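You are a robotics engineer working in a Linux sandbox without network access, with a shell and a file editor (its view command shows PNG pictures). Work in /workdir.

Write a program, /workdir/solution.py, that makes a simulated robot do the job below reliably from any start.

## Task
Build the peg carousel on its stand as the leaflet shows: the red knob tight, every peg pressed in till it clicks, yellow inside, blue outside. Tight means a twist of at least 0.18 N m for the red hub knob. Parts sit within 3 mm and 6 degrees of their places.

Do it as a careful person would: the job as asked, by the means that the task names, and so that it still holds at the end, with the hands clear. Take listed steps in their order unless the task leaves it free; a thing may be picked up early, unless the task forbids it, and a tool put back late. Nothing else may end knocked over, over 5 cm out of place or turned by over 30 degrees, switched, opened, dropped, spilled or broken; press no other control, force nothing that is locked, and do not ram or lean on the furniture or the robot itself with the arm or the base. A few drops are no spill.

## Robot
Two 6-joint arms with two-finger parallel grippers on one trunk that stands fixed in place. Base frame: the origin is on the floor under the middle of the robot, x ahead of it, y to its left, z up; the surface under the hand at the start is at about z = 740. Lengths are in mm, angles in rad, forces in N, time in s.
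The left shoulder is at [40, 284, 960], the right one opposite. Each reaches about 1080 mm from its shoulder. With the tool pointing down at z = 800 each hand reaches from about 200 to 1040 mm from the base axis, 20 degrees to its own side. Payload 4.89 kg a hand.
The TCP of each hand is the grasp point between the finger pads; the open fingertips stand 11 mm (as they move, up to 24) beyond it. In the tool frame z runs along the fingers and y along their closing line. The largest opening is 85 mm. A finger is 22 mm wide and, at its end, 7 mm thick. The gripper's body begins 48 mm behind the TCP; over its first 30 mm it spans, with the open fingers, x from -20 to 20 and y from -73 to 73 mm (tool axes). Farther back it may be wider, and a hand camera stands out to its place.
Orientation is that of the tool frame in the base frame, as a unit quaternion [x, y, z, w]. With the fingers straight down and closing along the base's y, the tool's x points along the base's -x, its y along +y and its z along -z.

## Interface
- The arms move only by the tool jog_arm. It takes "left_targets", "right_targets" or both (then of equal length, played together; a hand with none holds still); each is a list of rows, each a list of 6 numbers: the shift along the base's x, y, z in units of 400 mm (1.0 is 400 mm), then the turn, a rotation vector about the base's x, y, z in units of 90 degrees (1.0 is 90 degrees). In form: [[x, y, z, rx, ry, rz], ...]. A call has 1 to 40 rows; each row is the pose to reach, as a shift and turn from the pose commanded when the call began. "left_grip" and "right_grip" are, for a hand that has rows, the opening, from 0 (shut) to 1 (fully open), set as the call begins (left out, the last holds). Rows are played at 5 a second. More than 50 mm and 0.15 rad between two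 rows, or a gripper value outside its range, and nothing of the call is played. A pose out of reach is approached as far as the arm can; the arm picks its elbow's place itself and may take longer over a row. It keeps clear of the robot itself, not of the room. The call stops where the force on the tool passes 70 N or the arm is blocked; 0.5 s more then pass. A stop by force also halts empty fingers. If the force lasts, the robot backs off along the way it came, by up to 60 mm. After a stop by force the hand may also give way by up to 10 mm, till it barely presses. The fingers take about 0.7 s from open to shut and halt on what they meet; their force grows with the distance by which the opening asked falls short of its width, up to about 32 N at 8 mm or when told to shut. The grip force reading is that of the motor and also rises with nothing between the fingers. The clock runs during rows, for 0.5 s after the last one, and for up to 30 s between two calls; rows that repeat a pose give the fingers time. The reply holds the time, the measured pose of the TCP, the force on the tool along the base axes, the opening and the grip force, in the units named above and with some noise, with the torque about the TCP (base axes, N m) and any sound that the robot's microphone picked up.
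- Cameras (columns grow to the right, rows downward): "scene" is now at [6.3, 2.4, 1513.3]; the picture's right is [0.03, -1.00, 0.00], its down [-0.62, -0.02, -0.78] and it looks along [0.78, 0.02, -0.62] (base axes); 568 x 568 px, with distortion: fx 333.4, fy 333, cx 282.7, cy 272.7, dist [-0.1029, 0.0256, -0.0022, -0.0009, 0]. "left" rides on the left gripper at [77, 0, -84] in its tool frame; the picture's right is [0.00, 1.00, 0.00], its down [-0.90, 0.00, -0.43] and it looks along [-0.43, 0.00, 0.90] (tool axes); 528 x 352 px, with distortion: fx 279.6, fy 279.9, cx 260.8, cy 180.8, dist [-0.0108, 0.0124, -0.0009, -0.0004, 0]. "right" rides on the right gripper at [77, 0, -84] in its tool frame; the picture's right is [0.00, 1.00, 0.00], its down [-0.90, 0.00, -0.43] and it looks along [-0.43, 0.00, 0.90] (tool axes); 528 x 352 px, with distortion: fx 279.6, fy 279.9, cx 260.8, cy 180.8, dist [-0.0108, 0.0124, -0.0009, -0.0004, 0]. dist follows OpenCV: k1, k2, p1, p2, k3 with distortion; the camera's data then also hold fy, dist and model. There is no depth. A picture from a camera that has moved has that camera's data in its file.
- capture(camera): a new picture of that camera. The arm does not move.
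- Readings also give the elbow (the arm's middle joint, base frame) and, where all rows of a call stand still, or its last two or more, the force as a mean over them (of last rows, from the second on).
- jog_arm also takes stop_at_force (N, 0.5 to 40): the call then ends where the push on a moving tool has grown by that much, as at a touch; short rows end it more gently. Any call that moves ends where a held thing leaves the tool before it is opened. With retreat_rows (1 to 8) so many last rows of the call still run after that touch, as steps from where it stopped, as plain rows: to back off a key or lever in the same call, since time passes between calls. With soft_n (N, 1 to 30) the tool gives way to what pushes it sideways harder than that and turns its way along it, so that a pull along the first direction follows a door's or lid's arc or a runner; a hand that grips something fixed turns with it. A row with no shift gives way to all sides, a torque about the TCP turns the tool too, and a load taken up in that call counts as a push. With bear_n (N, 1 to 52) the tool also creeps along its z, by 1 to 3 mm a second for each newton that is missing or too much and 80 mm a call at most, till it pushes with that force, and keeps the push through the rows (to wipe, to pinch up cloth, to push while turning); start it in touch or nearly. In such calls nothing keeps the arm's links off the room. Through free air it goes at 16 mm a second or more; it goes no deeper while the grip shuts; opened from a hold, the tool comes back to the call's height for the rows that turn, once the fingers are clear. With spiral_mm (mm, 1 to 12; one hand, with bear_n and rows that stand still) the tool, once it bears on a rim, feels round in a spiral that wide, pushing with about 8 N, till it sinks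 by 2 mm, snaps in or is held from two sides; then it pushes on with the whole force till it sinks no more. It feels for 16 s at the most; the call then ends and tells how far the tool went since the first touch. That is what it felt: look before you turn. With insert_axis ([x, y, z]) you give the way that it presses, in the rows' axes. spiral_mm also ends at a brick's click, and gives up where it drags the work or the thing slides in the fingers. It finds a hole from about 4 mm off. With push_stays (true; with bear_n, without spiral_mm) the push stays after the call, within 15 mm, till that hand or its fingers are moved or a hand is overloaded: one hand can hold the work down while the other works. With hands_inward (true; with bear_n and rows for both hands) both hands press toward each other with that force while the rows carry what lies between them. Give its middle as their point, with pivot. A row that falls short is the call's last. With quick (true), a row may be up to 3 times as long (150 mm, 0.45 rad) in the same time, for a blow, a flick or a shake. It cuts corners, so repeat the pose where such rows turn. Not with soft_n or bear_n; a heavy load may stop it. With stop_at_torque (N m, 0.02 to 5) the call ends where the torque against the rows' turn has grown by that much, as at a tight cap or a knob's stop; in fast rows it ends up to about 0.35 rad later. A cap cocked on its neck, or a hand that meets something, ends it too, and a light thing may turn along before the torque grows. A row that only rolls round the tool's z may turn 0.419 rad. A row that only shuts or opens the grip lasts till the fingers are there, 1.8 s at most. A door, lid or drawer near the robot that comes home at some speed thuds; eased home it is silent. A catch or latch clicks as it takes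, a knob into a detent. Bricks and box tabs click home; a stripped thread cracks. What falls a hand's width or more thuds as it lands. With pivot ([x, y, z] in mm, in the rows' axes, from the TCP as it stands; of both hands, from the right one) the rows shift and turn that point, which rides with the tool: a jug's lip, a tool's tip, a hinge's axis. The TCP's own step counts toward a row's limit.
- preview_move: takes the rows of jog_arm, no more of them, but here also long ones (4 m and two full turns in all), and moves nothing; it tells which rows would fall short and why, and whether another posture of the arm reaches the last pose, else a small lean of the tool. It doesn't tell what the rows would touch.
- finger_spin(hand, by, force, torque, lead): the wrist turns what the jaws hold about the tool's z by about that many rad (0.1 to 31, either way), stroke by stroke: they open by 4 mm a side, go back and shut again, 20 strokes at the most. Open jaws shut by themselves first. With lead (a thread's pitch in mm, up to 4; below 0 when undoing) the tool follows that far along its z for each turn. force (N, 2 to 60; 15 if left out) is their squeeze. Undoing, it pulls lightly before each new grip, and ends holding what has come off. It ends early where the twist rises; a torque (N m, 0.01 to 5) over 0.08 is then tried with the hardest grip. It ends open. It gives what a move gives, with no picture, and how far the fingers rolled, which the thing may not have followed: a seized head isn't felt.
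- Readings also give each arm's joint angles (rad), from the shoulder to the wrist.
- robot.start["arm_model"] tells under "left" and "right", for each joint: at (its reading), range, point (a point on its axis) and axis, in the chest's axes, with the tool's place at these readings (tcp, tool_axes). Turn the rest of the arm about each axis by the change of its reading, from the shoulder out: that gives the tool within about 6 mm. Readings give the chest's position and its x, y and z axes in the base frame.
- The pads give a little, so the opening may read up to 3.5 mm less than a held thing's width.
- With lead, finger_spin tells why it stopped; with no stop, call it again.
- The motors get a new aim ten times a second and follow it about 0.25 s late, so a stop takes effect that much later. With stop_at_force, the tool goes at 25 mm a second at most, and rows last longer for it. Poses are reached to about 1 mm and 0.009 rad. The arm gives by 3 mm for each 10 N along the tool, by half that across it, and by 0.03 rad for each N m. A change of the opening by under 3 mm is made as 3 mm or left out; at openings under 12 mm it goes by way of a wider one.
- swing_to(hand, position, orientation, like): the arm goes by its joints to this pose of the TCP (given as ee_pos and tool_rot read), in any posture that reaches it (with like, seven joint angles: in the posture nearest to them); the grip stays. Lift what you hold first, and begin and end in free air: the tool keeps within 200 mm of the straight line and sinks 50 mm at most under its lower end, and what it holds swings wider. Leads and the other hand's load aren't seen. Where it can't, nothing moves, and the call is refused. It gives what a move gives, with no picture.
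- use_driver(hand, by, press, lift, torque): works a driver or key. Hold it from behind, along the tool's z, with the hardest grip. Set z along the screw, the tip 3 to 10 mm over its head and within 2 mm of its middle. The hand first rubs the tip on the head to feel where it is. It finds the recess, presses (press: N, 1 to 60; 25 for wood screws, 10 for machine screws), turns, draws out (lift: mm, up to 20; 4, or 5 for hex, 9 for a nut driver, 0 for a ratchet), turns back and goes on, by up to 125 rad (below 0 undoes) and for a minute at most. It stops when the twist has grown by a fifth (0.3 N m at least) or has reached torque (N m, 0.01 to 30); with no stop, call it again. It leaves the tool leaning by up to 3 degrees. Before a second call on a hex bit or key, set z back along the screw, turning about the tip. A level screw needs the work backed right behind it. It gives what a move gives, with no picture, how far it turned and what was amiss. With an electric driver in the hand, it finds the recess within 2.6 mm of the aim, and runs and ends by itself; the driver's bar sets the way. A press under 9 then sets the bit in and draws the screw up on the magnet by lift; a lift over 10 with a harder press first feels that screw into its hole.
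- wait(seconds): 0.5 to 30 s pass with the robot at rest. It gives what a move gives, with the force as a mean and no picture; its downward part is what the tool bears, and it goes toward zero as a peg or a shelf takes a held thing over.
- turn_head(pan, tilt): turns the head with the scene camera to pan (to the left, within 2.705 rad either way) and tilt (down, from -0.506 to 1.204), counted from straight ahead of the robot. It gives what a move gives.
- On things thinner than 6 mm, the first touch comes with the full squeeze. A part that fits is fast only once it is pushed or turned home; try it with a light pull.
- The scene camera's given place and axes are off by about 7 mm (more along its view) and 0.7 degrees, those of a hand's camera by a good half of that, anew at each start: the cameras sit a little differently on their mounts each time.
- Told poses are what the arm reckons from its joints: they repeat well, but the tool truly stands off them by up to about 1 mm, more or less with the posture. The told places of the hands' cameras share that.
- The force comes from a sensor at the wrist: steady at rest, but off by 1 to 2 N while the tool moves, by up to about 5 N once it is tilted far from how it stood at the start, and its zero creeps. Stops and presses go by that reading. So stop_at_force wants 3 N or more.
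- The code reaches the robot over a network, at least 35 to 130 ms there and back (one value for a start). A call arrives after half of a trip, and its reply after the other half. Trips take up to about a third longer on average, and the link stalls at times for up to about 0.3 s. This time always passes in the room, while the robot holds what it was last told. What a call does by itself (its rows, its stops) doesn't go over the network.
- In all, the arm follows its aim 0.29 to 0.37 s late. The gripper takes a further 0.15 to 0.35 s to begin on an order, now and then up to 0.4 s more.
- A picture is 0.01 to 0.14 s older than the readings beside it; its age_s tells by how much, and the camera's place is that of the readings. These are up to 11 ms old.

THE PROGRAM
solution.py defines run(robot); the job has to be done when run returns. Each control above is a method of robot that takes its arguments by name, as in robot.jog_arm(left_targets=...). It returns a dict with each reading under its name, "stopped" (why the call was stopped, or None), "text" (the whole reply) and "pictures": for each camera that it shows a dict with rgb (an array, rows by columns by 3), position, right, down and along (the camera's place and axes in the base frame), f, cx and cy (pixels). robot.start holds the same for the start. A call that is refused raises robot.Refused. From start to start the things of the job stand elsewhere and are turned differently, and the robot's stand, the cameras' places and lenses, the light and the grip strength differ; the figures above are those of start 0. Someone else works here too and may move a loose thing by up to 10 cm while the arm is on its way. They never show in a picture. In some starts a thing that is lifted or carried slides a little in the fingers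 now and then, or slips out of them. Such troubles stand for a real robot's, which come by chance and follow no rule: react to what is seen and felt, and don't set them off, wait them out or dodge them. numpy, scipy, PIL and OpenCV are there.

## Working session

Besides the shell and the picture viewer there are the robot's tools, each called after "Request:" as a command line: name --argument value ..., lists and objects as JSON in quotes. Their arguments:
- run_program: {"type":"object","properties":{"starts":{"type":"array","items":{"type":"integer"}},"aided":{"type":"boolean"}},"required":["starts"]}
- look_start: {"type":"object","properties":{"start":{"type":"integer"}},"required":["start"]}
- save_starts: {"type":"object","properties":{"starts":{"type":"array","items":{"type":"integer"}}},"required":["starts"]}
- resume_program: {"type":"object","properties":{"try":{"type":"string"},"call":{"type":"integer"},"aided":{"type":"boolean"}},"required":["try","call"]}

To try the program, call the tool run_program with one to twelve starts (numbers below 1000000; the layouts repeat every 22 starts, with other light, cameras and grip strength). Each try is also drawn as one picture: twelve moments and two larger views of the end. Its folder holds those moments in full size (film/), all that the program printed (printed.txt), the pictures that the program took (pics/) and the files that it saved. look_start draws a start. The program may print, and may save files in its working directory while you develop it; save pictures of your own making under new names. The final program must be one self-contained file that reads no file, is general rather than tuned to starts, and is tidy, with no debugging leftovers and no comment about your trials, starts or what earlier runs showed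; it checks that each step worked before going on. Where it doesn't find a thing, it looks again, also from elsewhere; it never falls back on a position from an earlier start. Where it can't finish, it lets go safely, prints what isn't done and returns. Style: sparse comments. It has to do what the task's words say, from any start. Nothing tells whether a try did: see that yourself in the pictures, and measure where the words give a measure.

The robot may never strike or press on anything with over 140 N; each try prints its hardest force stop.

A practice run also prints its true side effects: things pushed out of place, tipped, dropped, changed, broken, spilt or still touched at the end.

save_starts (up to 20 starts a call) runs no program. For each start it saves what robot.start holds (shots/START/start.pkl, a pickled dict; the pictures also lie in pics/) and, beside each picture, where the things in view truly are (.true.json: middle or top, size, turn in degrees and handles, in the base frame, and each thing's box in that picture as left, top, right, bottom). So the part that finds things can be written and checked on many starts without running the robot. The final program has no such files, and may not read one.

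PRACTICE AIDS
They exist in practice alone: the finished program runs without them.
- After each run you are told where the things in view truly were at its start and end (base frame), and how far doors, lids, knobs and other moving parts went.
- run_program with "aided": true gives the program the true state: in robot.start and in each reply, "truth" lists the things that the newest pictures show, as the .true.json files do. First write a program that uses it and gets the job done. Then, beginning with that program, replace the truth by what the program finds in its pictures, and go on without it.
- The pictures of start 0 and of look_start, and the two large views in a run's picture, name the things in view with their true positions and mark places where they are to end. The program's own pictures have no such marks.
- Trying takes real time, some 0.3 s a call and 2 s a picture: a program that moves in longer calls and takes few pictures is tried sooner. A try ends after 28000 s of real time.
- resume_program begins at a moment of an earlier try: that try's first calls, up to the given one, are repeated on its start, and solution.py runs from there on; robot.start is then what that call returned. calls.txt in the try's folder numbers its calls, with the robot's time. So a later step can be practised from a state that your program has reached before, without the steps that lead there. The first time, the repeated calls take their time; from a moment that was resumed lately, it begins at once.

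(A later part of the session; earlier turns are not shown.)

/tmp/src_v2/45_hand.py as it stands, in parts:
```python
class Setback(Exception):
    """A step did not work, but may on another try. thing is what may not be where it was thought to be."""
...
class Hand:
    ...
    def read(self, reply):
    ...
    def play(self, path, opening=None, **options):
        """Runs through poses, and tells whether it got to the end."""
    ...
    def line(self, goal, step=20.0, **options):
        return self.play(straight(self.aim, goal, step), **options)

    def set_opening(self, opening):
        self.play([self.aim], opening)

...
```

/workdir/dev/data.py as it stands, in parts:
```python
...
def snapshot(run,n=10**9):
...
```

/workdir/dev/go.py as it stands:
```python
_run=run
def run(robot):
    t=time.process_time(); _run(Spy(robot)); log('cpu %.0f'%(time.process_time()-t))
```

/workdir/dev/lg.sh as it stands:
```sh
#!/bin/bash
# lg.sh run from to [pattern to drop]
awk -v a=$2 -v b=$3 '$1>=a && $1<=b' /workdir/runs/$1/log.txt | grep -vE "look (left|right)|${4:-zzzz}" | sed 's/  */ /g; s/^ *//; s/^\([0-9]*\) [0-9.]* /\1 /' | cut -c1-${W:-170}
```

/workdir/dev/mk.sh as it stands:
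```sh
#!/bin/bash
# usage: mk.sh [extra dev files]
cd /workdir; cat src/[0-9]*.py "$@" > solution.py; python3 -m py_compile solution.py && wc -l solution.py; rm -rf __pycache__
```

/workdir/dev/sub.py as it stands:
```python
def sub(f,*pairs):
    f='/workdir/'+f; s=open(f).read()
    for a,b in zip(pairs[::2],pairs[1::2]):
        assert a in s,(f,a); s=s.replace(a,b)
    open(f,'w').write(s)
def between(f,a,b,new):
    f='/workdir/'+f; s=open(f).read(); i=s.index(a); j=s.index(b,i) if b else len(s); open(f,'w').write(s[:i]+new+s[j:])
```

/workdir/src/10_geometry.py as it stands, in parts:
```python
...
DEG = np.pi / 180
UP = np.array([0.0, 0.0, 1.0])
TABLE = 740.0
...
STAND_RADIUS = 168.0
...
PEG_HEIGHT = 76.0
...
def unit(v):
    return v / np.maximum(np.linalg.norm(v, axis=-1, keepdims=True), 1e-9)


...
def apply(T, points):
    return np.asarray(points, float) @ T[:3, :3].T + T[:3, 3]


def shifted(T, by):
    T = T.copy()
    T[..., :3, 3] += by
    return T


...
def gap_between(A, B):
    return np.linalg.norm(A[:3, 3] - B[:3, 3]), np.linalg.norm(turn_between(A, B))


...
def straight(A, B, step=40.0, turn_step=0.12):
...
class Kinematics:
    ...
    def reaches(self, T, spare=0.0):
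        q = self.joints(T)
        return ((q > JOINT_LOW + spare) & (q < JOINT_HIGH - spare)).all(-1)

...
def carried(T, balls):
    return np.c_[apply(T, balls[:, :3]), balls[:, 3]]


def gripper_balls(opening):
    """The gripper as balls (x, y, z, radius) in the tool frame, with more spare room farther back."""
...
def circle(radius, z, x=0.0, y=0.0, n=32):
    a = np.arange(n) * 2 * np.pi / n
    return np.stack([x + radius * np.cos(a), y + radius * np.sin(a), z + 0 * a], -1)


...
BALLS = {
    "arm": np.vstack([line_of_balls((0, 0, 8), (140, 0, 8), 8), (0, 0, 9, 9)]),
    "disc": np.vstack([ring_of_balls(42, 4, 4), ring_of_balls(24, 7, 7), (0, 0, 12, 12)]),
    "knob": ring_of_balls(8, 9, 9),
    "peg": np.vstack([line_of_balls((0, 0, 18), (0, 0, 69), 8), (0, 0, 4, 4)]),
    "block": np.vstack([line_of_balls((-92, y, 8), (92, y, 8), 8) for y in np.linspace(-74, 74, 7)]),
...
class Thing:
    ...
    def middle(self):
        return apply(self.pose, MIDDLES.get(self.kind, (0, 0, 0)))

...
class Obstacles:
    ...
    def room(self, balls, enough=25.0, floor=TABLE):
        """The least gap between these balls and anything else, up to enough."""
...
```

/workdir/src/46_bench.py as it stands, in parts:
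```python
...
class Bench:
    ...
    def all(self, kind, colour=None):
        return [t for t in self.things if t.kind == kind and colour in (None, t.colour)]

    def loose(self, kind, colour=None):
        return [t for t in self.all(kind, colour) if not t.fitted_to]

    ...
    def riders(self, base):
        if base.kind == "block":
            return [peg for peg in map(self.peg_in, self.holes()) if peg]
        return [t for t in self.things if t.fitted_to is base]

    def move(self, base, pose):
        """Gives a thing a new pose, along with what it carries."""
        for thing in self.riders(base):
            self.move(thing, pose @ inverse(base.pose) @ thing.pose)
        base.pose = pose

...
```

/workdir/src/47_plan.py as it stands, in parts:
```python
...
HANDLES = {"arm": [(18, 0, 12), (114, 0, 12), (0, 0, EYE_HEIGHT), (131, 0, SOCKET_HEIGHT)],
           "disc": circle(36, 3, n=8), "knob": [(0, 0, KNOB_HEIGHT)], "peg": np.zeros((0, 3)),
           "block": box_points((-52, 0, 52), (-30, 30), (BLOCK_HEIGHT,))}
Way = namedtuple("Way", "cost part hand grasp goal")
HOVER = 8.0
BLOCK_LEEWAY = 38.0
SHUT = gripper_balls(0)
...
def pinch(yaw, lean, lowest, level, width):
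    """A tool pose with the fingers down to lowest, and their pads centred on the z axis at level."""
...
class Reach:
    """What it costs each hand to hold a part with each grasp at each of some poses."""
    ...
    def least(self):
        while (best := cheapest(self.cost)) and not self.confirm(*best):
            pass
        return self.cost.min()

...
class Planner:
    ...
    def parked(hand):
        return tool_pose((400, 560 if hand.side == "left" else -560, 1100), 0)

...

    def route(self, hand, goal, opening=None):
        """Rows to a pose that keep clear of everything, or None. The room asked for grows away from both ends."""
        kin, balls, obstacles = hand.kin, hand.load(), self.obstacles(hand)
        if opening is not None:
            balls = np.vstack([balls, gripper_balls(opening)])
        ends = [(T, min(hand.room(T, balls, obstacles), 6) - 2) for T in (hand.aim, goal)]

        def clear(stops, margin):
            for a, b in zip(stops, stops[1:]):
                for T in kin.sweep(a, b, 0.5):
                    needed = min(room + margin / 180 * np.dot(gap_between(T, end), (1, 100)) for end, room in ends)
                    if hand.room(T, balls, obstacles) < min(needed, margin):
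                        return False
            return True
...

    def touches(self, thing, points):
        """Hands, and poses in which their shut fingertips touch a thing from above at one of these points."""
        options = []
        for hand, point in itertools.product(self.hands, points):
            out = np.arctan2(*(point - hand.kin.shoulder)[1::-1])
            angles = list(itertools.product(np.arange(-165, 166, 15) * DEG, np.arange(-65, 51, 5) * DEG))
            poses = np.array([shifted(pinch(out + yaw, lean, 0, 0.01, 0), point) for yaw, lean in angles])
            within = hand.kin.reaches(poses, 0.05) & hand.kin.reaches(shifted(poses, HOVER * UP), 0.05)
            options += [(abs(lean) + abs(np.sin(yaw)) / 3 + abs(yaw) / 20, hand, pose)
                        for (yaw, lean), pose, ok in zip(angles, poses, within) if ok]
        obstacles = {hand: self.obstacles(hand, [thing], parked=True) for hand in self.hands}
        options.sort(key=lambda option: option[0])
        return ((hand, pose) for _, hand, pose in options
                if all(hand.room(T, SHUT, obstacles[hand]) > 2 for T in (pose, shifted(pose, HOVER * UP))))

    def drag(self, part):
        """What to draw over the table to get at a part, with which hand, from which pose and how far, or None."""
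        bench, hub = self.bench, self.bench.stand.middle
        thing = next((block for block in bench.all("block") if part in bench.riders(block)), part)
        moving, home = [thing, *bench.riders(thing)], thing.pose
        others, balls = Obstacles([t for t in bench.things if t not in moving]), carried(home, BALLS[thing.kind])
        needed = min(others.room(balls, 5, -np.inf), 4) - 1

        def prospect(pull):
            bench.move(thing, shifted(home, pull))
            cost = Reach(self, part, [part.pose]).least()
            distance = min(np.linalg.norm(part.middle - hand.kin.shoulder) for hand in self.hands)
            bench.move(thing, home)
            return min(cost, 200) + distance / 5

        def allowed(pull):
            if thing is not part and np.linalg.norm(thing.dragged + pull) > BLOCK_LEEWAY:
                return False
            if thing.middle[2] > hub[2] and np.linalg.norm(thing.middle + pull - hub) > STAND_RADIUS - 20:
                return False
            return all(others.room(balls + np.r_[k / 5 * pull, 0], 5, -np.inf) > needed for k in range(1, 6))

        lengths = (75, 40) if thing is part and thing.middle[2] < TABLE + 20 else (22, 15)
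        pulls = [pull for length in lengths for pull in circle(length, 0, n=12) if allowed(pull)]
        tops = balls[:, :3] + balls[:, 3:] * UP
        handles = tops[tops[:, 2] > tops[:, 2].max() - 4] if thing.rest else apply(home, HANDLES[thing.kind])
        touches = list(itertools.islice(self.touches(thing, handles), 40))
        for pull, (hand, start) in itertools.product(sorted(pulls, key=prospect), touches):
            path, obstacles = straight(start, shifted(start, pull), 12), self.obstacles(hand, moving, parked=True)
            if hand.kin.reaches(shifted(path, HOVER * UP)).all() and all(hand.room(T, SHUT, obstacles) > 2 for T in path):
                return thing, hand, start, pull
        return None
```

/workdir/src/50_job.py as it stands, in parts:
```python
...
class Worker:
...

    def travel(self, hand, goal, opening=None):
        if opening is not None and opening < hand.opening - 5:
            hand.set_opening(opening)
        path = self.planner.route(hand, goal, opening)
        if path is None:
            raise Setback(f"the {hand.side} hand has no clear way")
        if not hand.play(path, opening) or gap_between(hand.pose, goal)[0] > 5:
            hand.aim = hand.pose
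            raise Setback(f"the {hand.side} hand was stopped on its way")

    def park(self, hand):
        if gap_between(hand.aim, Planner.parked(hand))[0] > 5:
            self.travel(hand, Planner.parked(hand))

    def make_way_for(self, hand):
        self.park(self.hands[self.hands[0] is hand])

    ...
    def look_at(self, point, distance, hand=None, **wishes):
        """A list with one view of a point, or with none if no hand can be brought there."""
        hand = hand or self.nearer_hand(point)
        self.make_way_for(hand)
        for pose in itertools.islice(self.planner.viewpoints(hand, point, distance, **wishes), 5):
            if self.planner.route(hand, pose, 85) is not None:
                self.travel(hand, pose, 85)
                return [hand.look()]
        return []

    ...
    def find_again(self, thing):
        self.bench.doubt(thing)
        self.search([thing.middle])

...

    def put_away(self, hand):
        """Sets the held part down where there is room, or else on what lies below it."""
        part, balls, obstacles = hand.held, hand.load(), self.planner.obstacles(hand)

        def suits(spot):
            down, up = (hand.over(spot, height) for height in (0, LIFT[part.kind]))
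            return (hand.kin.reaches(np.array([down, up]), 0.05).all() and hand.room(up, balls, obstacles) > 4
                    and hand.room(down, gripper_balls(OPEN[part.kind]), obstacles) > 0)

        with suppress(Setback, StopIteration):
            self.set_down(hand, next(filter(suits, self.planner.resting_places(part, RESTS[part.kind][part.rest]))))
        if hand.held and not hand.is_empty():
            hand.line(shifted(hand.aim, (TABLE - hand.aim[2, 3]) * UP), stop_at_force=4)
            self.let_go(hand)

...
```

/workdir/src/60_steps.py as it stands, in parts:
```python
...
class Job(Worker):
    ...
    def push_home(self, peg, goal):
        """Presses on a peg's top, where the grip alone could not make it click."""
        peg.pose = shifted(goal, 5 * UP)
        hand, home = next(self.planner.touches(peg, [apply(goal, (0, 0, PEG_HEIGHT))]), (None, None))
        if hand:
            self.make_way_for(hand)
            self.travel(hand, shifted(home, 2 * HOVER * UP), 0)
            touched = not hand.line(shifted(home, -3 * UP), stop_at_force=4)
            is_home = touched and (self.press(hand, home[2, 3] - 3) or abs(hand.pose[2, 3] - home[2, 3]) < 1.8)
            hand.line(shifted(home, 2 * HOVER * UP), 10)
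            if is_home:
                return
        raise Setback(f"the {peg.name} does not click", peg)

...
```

```bash
cd /workdir && W=125 dev/lg.sh 020_start17 0 9999 "fit_pose|notice loose|spot_stray|grip': 1.0|False|search|recover" | head -40
```

```text
0 __init__ None
510 fit_part ('peg', 'yellow') =====
510 drag 
510 drag PLAN yellow peg [ 791. -272. 747.] True (5.7s)
511 jog_ r 1 {'right_grip': 0.0} p [754.9, -411.7, 894.9] F [-0.8, -0.4, -0.3] o 0.0 
512 jog_ r 22 {'right_grip': 0.0} p [817.9, -383.9, 890.0] F [-0.9, -2.2, -0.8] o 0.0 
513 jog_ r 13 {'right_grip': 0.0} p [789.0, -321.4, 781.7] F [0.1, -2.1, -0.3] o 0.0 
514 jog_ r 1 {'stop_at_force': 3} p [789.2, -321.7, 770.0] F [-0.3, -1.7, -0.1] o 0.0 stopped in row 1 (right hand): FORCE
515 jog_ r 10 {'stop_at_force': 30} p [823.5, -341.5, 767.9] F [-0.5, -2.0, -0.9] o 0.0 
516 jog_ r 1 p [823.5, -341.5, 775.5] F [-0.4, -1.4, -1.2] o 0.0 
525 notice_stray missing [] last yellow peg rest 1 [ 792.55 -307.38 750.33] rpy[ 178.9 85.8 -132.2]
525 drag 
525 drag PLAN yellow peg [ 817. -279. 748.] True (4.9s)
526 jog_ r 1 {'right_grip': 0.0} p [809.7, -356.3, 883.4] F [-0.6, -0.9, -0.6] o 0.0 
527 jog_ r 22 {'right_grip': 0.0} p [827.3, -374.1, 886.4] F [-0.6, -0.6, -1.0] o 0.0 
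528 jog_ r 17 {'right_grip': 0.0} p [798.1, -320.6, 782.3] F [-0.5, -2.3, -0.7] o 0.0 
529 jog_ r 1 {'stop_at_force': 3} p [797.5, -320.9, 771.0] F [-0.7, -2.1, -0.7] o 0.0 stopped in row 1 (right hand): FORCE
530 jog_ r 16 {'stop_at_force': 30} p [835.0, -386.5, 769.8] F [-0.4, -1.7, -0.6] o 0.0 
531 jog_ r 2 p [835.1, -386.2, 778.9] F [-0.3, -1.6, -1.1] o 0.0 
543 notice_stray missing [('peg', 'yellow')] last yellow peg rest 0 [ 800.17 -253.04 834.92] rpy[ 0. 0. -101.5]
553 notice_stray missing [] last yellow peg rest 1 [ 794.92 -307. 749.7 ] rpy[-179.4 86.6 -125.7]
553 drag 
553 drag PLAN yellow peg [ 817. -276. 747.] True (4.9s)
554 jog_ r 1 {'right_grip': 0.0} p [823.5, -396.2, 898.9] F [-0.3, -0.6, -0.9] o 0.0 
555 jog_ r 22 {'right_grip': 0.0} p [828.5, -378.1, 887.4] F [-0.6, -1.5, -1.1] o 0.0 
556 jog_ r 14 {'right_grip': 0.0} p [800.0, -320.9, 782.1] F [-0.5, -2.4, -0.7] o 0.0 
557 jog_ r 1 {'stop_at_force': 3} p [799.9, -321.1, 769.0] F [-0.7, -1.1, 0.4] o 0.0 
558 jog_ r 2 p [799.8, -321.0, 776.8] F [-0.7, -1.9, -0.8] o 0.0 
570 notice_stray missing [('peg', 'yellow')] last yellow peg rest 0 [ 800.17 -253.04 834.92] rpy[ 0. 0. -101.5]
581 notice_stray missing [] last yellow peg rest 1 [ 795.43 -304.49 749.71] rpy[-178.6 86.2 -126.7]
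581 drag 
581 drag PLAN yellow peg [ 819. -275. 747.] True (4.9s)
582 jog_ r 1 {'right_grip': 0.0} p [797.3, -394.9, 899.0] F [-0.3, -0.2, 0.5] o 0.0 
583 jog_ r 22 {'right_grip': 0.0} p [829.6, -377.2, 888.0] F [-0.8, -1.5, -0.6] o 0.0 
584 jog_ r 13 {'right_grip': 0.0} p [801.1, -318.2, 781.8] F [-0.4, -1.6, -0.3] o 0.0 
585 jog_ r 1 {'stop_at_force': 3} p [800.6, -318.4, 771.3] F [-0.5, -1.5, 0.0] o 0.0 stopped in row 1 (right hand): FORCE
586 jog_ r 16 {'stop_at_force': 30} p [838.4, -382.7, 769.9] F [-0.7, -1.4, -0.1] o 0.0 
587 jog_ r 2 p [838.3, -382.4, 778.1] F [-0.1, -2.3, -0.6] o 0.0 
599 notice_stray missing [('peg', 'yellow')] last yellow peg rest 0 [ 800.17 -253.04 834.92] rpy[ 0. 0. -101.5]
610 notice_stray missing [] last yellow peg rest 1 [ 795.65 -304.58 749.89] rpy[-176.9 86.7 -122.1]
```

```bash
cd /workdir && python3 - <<'E'
exec(open('dev/sub.py').read())
between('src/47_plan.py','    def touches(',None,'''    def touches(self, points, without=()):
        """Hands, and poses in which their shut fingertips come down to one of these points, the best first."""
        options, angles = [], list(itertools.product(np.arange(-165, 166, 15) * DEG, np.arange(-60, 51, 5) * DEG))
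        for hand, point in itertools.product(self.hands, points):
            out = np.arctan2(*(point - hand.kin.shoulder)[1::-1])
            poses = np.array([shifted(pinch(out + yaw, lean, 0, 0.01, 0), point) for yaw, lean in angles])
            within = hand.kin.reaches(poses, 0.05) & hand.kin.reaches(shifted(poses, HOVER * UP), 0.05)
            options += [(abs(lean) + abs(np.sin(yaw)) / 3 + abs(yaw) / 20, hand, pose)
                        for (yaw, lean), pose, ok in zip(angles, poses, within) if ok]
        obstacles = {hand: self.obstacles(hand, without, parked=True) for hand in self.hands}
        options.sort(key=lambda option: option[0])
        clear = ((hand, pose) for _, hand, pose in options
                 if all(hand.room(T, SHUT, obstacles[hand]) > 2 for T in (pose, shifted(pose, HOVER * UP))))
        return list(itertools.islice(clear, 40))

    def drag(self, part):
        """What to slide to get at a part, with which hand, from which pose and how far, or None.

        An upright thing is drawn along by its top, a fallen one is pushed from behind.
        """
        bench, hub = self.bench, self.bench.stand.middle
        thing = next((block for block in bench.all("block") if part in bench.riders(block)), part)
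        moving, home = [thing, *bench.riders(thing)], thing.pose
        others, balls = Obstacles([t for t in bench.things if t not in moving]), carried(home, BALLS[thing.kind])
        needed = min(others.room(balls, 5, -np.inf), 4) - 1
        on_top = [] if thing.rest else self.touches(apply(home, HANDLES[thing.kind]), [thing])

        def prospect(pull):
            bench.move(thing, shifted(home, pull))
            cost = Reach(self, part, [part.pose]).least()
            distance = min(np.linalg.norm(part.middle - hand.kin.shoulder) for hand in self.hands)
            covered = max(STAND_RADIUS + 40 - np.linalg.norm(part.middle - hub), 0)
            bench.move(thing, home)
            return min(cost, 200) + distance / 5 + covered

        def allowed(pull):
            if thing is not part and np.linalg.norm(thing.dragged + pull) > BLOCK_LEEWAY:
                return False
            if thing.middle[2] > hub[2] and np.linalg.norm(thing.middle + pull - hub) > STAND_RADIUS - 20:
                return False
            return all(others.room(balls + np.r_[k / 5 * pull, 0], 5, -np.inf) > needed for k in range(1, 6))

        def from_behind(pull):
            points = thing.middle - np.arange(0, 120, 2)[:, None] * unit(pull)
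            points[:, 2] = max((balls[:, 2] - balls[:, 3]).mean() + 5, TABLE + 3)
            gaps = (np.linalg.norm(points[:, None, :2] - balls[:, :2], axis=2) - balls[:, 3]).min(1)
            return self.touches(points[gaps > 16][:1])

        lengths = (75, 40) if thing is part and thing.middle[2] < TABLE + 20 else (22, 15)
        for pull in sorted(filter(allowed, np.vstack([circle(length, 0, n=12) for length in lengths])), key=prospect):
            stroke = pull + 7 * unit(pull) if thing.rest else pull
            for hand, start in from_behind(pull) if thing.rest else on_top:
                path, obstacles = straight(start, shifted(start, stroke), 12), self.obstacles(hand, moving, parked=True)
                if (hand.kin.reaches(shifted(path, HOVER * UP)).all()
                        and all(hand.room(T, SHUT, obstacles) > 2 for T in [*path, shifted(path[-1], HOVER * UP)])):
                    return thing, hand, start, stroke
        return None
''')
sub('src/60_steps.py','''        hand, home = next(self.planner.touches(peg, [apply(goal, (0, 0, PEG_HEIGHT))]), (None, None))
        if hand:
''','''        for hand, home in self.planner.touches([apply(goal, (0, 0, PEG_HEIGHT))], [peg])[:1]:
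''')
between('src/50_job.py','    def drag(self, part):','    def put_away','''    def drag(self, part):
        """Slides a part, or the block it stands in, a little way with the fingertips, and tells whether it did."""
        plan = self.planner.drag(part)
        if plan:
            thing, hand, start, pull = plan
            self.make_way_for(hand)
            self.travel(hand, shifted(start, HOVER * UP), 0)
            if thing.rest:
                if hand.line(start, stop_at_force=5):
                    hand.line(shifted(start, pull), stop_at_force=12)
            elif not hand.line(shifted(start, -5 * UP), stop_at_force=3):
                pressed = shifted(hand.pose, -(5 if thing.kind == "block" else 2) * UP)
                hand.play([pressed, *straight(pressed, shifted(pressed, pull), 5)], stop_at_force=30)
            hand.line(shifted(hand.pose, HOVER * UP))
            self.bench.move(thing, shifted(thing.pose, pull))
            thing.dragged += pull
            self.find_again(part)
        return bool(plan)

''')
E
cat > dev/t15.py <<'E'
exec(open('/workdir/dev/data.py').read())
for run,n in (('018_start15',900),('018_start17',900),('020_start17',9000),('018_start13',1300),('018_start13',1160),('018_start10',440),('018_start10',860)):
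    B,P,n=snapshot(run,n)
    for h in P.hands: h.opening=0
    for part in B.loose('peg'):
        if part.rest:
            t=time.time(); d=P.drag(part); print(run,n,part.middle,round(time.time()-t,1),end=' ')
            if d:
                _,h,s,pull=d; r=P.route(h,shifted(s,HOVER*UP)); print(s[:3,3],s[:3,2],pull,r is not None and len(r),end=' ')
                h.aim=h.pose=shifted(s,HOVER*UP+pull); print([P.route(h,P.parked(h),o) is not None for o in (None,85)], round(h.room(h.aim,gripper_balls(85),P.obstacles(h,[part])),1),end=''); h.aim=h.pose=P.parked(h)
            print()
E
python3 dev/t15.py
```

```text
018_start15 880 [ 842.54 -155.37  746.94] 8.9 
018_start17 510 [ 790.87 -272.03  746.87] 8.8 
020_start17 744 [ 817.21 -267.34  747.23] 6.3 
018_start13 1289 [773.4   -2.63 745.38] 7.2 
018_start13 1160 [773.3   -3.57 746.54] 5.2 
018_start13 1160 [1077.7   -45.01  745.07] 0.8 
018_start10 439 [ 876.5  -111.66  746.39] 2.4 [877.91 -98.89 767.59] [-0.1   0.76 -0.64] [ -0. -82.   0.] 25 [True, True] -0.9
018_start10 439 [862.24 189.18 834.51] 4.5 [870.54 132.23 856.84] [ 0.08 -0.03 -1.  ] [ 0. 22.  0.] 25 [True, True] 6.2
018_start10 850 [865.24 190.05 834.52] 4.8 [883.24 221.22 856.08] [ 0.  0. -1.] [-11.   -19.05   0.  ] 23 [True, True] 2.9
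```

```bash
cd /workdir && for f in $(grep -l "left the tool" runs/0*/log.txt); do awk -v f=${f:5:12} '/ pick /{p=$5" "$6; t0=$2} /stop_at_force.: 20/{tl=$2} /left the tool/{s=$0; sub(/.*stopped in/,"",s); match($0,/p \[[^]]*\]/); print f,$1,p,"since lift",$2-tl,substr($0,RSTART,RLENGTH),substr(s,1,8)}' $f; done; for f in runs/0{08,09,10,11,12,13,14,15,18}*/log.txt; do echo -n "${f:5:11}:$(grep -c "stop_at_force': 20" $f) "; done
```

```text
011_start3/l 47 white arm since lift 80.7 p [831.5, 278.9, 868.1]  row 4 (
011_start3/l 323 yellow peg since lift 724.3 p [710.7, -344.4, 941.7]  row 6 (
011_start5/l 393 blue peg since lift 860.1 p [758.1, -37.3, 902.4]  row 8 (
013_start5/l 380 blue peg since lift 2.1 p [821.8, -83.7, 897.0]  row 7 (
013_start7/l 111 white arm since lift 1.9 p [844.1, 418.7, 940.4]  row 7 (
013_start7/l 121 white arm since lift 1.7 p [856.3, 423.1, 922.6]  row 5 (
013_start7/l 153 white arm since lift 0.6 p [745.1, 412.8, 790.8]  row 1 (
015_start2/l 63 white arm since lift 3.3 p [854.1, 317.5, 891.2]  row 13 
018_start13/ 131 white arm since lift 3.3 p [863.7, 271.9, 901.4]  row 12 
018_start13/ 164 white arm since lift 1.7 p [799.7, 506.6, 928.0]  row 6 (
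018_start13/ 180 white arm since lift 2.1 p [840.7, 410.4, 871.2]  row 7 (
008_start19:0 009_start19:0 010_start0/:0 010_start19:0 011_start1/:0 011_start12:0 011_start16:0 011_start3/:0 011_start5/:0 011_start8/:0 012_start12:0 013_start3/:21 013_start5/:24 013_start7/:26 014_start10:16 014_start11:23 014_start4/:28 014_start6/:14 015_start10:15 015_start13:14 015_start15:23 015_start17:6 015_start2/:6 015_start6/:47 018_start10:45 018_start13:48 018_start15:29 018_start17:21 018_start6/:48 
```

```bash
cd /workdir && python3 - <<'E'
exec(open('dev/sub.py').read())
sub('src/47_plan.py','''        """What to slide to get at a part, with which hand, from which pose and how far, or None.

        An upright thing is drawn along by its top, a fallen one is pushed from behind.
        """
''','''        """A way to slide a part, or its block, to where the part is easier to get at, or None."""
''','''        on_top = [] if thing.rest else self.touches(apply(home, HANDLES[thing.kind]), [thing])
''','''        tops = balls[:, :3] + balls[:, 3:] * UP
        handles = tops[tops[:, 2] > tops[:, 2].max() - 4][::2] if thing.rest else apply(home, HANDLES[thing.kind])
        on_top = [(hand, start, False) for hand, start in self.touches(handles, [thing])]
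''','''            return self.touches(points[gaps > 16][:1])
''','''            return [(hand, start, True) for hand, start in self.touches(points[gaps > 16][:1])]
''','''        for pull in sorted(filter(allowed, np.vstack([circle(length, 0, n=12) for length in lengths])), key=prospect):
            stroke = pull + 7 * unit(pull) if thing.rest else pull
            for hand, start in from_behind(pull) if thing.rest else on_top:
''','''        for pull in sorted(filter(allowed, np.vstack([circle(length, 0, n=12) for length in lengths])), key=prospect):
            for hand, start, pushes in from_behind(pull) + on_top if thing.rest else on_top:
                stroke = pull + 7 * pushes * unit(pull)
''','''                    return thing, hand, start, stroke
''','''                    return Slide(thing, hand, start, stroke, pushes)
''','''HOVER = 8.0
''','''Slide = namedtuple("Slide", "thing hand start stroke pushes")
HOVER = 8.0
''','''def route(self, hand, goal, opening=None):''','''def route(self, hand, goal):''','''        if opening is not None:
            balls = np.vstack([balls, gripper_balls(opening)])
''','')
sub('src/50_job.py','''            thing, hand, start, pull = plan
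''','''            thing, hand, start, pull, pushes = plan
''','''            if thing.rest:
                if hand.line(start''','''            if pushes:
                if hand.line(start''','''self.planner.route(hand, pose, 85)''','''self.planner.route(hand, pose)''')
between('src/50_job.py','    def travel(','    def park(','''    def travel(self, hand, goal, opening=None):
        """Goes to a pose, with the fingers no wider on the way than need be."""
        widening = 0 if opening is None else opening - hand.opening
        if widening < -2:
            hand.set_opening(opening)
        path = self.planner.route(hand, goal)
        if path is None:
            raise Setback(f"the {hand.side} hand has no clear way")
        if not hand.play(path) or gap_between(hand.pose, goal)[0] > 5:
            hand.aim = hand.pose
            raise Setback(f"the {hand.side} hand was stopped on its way")
        if widening > 2:
            hand.set_opening(opening)

''')
sub('dev/t15.py','_,h,s,pull=d','_,h,s,pull,pu=d; print(pu,end=" ")',"[P.route(h,P.parked(h),o) is not None for o in (None,85)]","P.route(h,P.parked(h)) is not None")
E
python3 dev/t15.py
```

```text
018_start15 880 [ 842.54 -155.37  746.94] 10.3 
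018_start17 510 [ 790.87 -272.03  746.87] 8.8 False [ 788.88 -320.83  773.24] [-0.13  0.86 -0.5 ] [ 34.64 -20.     0.  ] 27 True 11.2
020_start17 744 [ 817.21 -267.34  747.23] 7.8 
018_start13 1289 [773.4   -2.63 745.38] 5.5 False [749.82 -30.82 776.07] [ 0.41  0.71 -0.57] [-20.   -34.64   0.  ] 24 True 13.3
018_start13 1160 [773.3   -3.57 746.54] 4.6 False [749.85 -31.9  777.47] [ 0.41  0.71 -0.57] [-20.   -34.64   0.  ] 24 True 14.7
018_start13 1160 [1077.7   -45.01  745.07] 0.4 False [1047.22  -39.73  776.22] [ 0.66  0.48 -0.57] [-64.95 -37.5    0.  ] 31 True 2.6
018_start10 439 [ 876.5  -111.66  746.39] 3.9 True [877.91 -98.89 767.59] [-0.1   0.76 -0.64] [ -0. -82.   0.] 25 True -0.9
018_start10 439 [862.24 189.18 834.51] 1.8 False [863.69 169.24 866.1 ] [ 0. -0. -1.] [ 7.5  12.99  0.  ] 24 True 20.0
018_start10 850 [865.24 190.05 834.52] 1.7 False [863.42 198.95 867.49] [ 0.  0. -1.] [19.05 11.    0.  ] 23 True 21.8
```

```bash
cd /workdir && dev/mk.sh dev/trace.py dev/go.py; cp -r src /tmp/src_v3
```

```text
1936 solution.py
```

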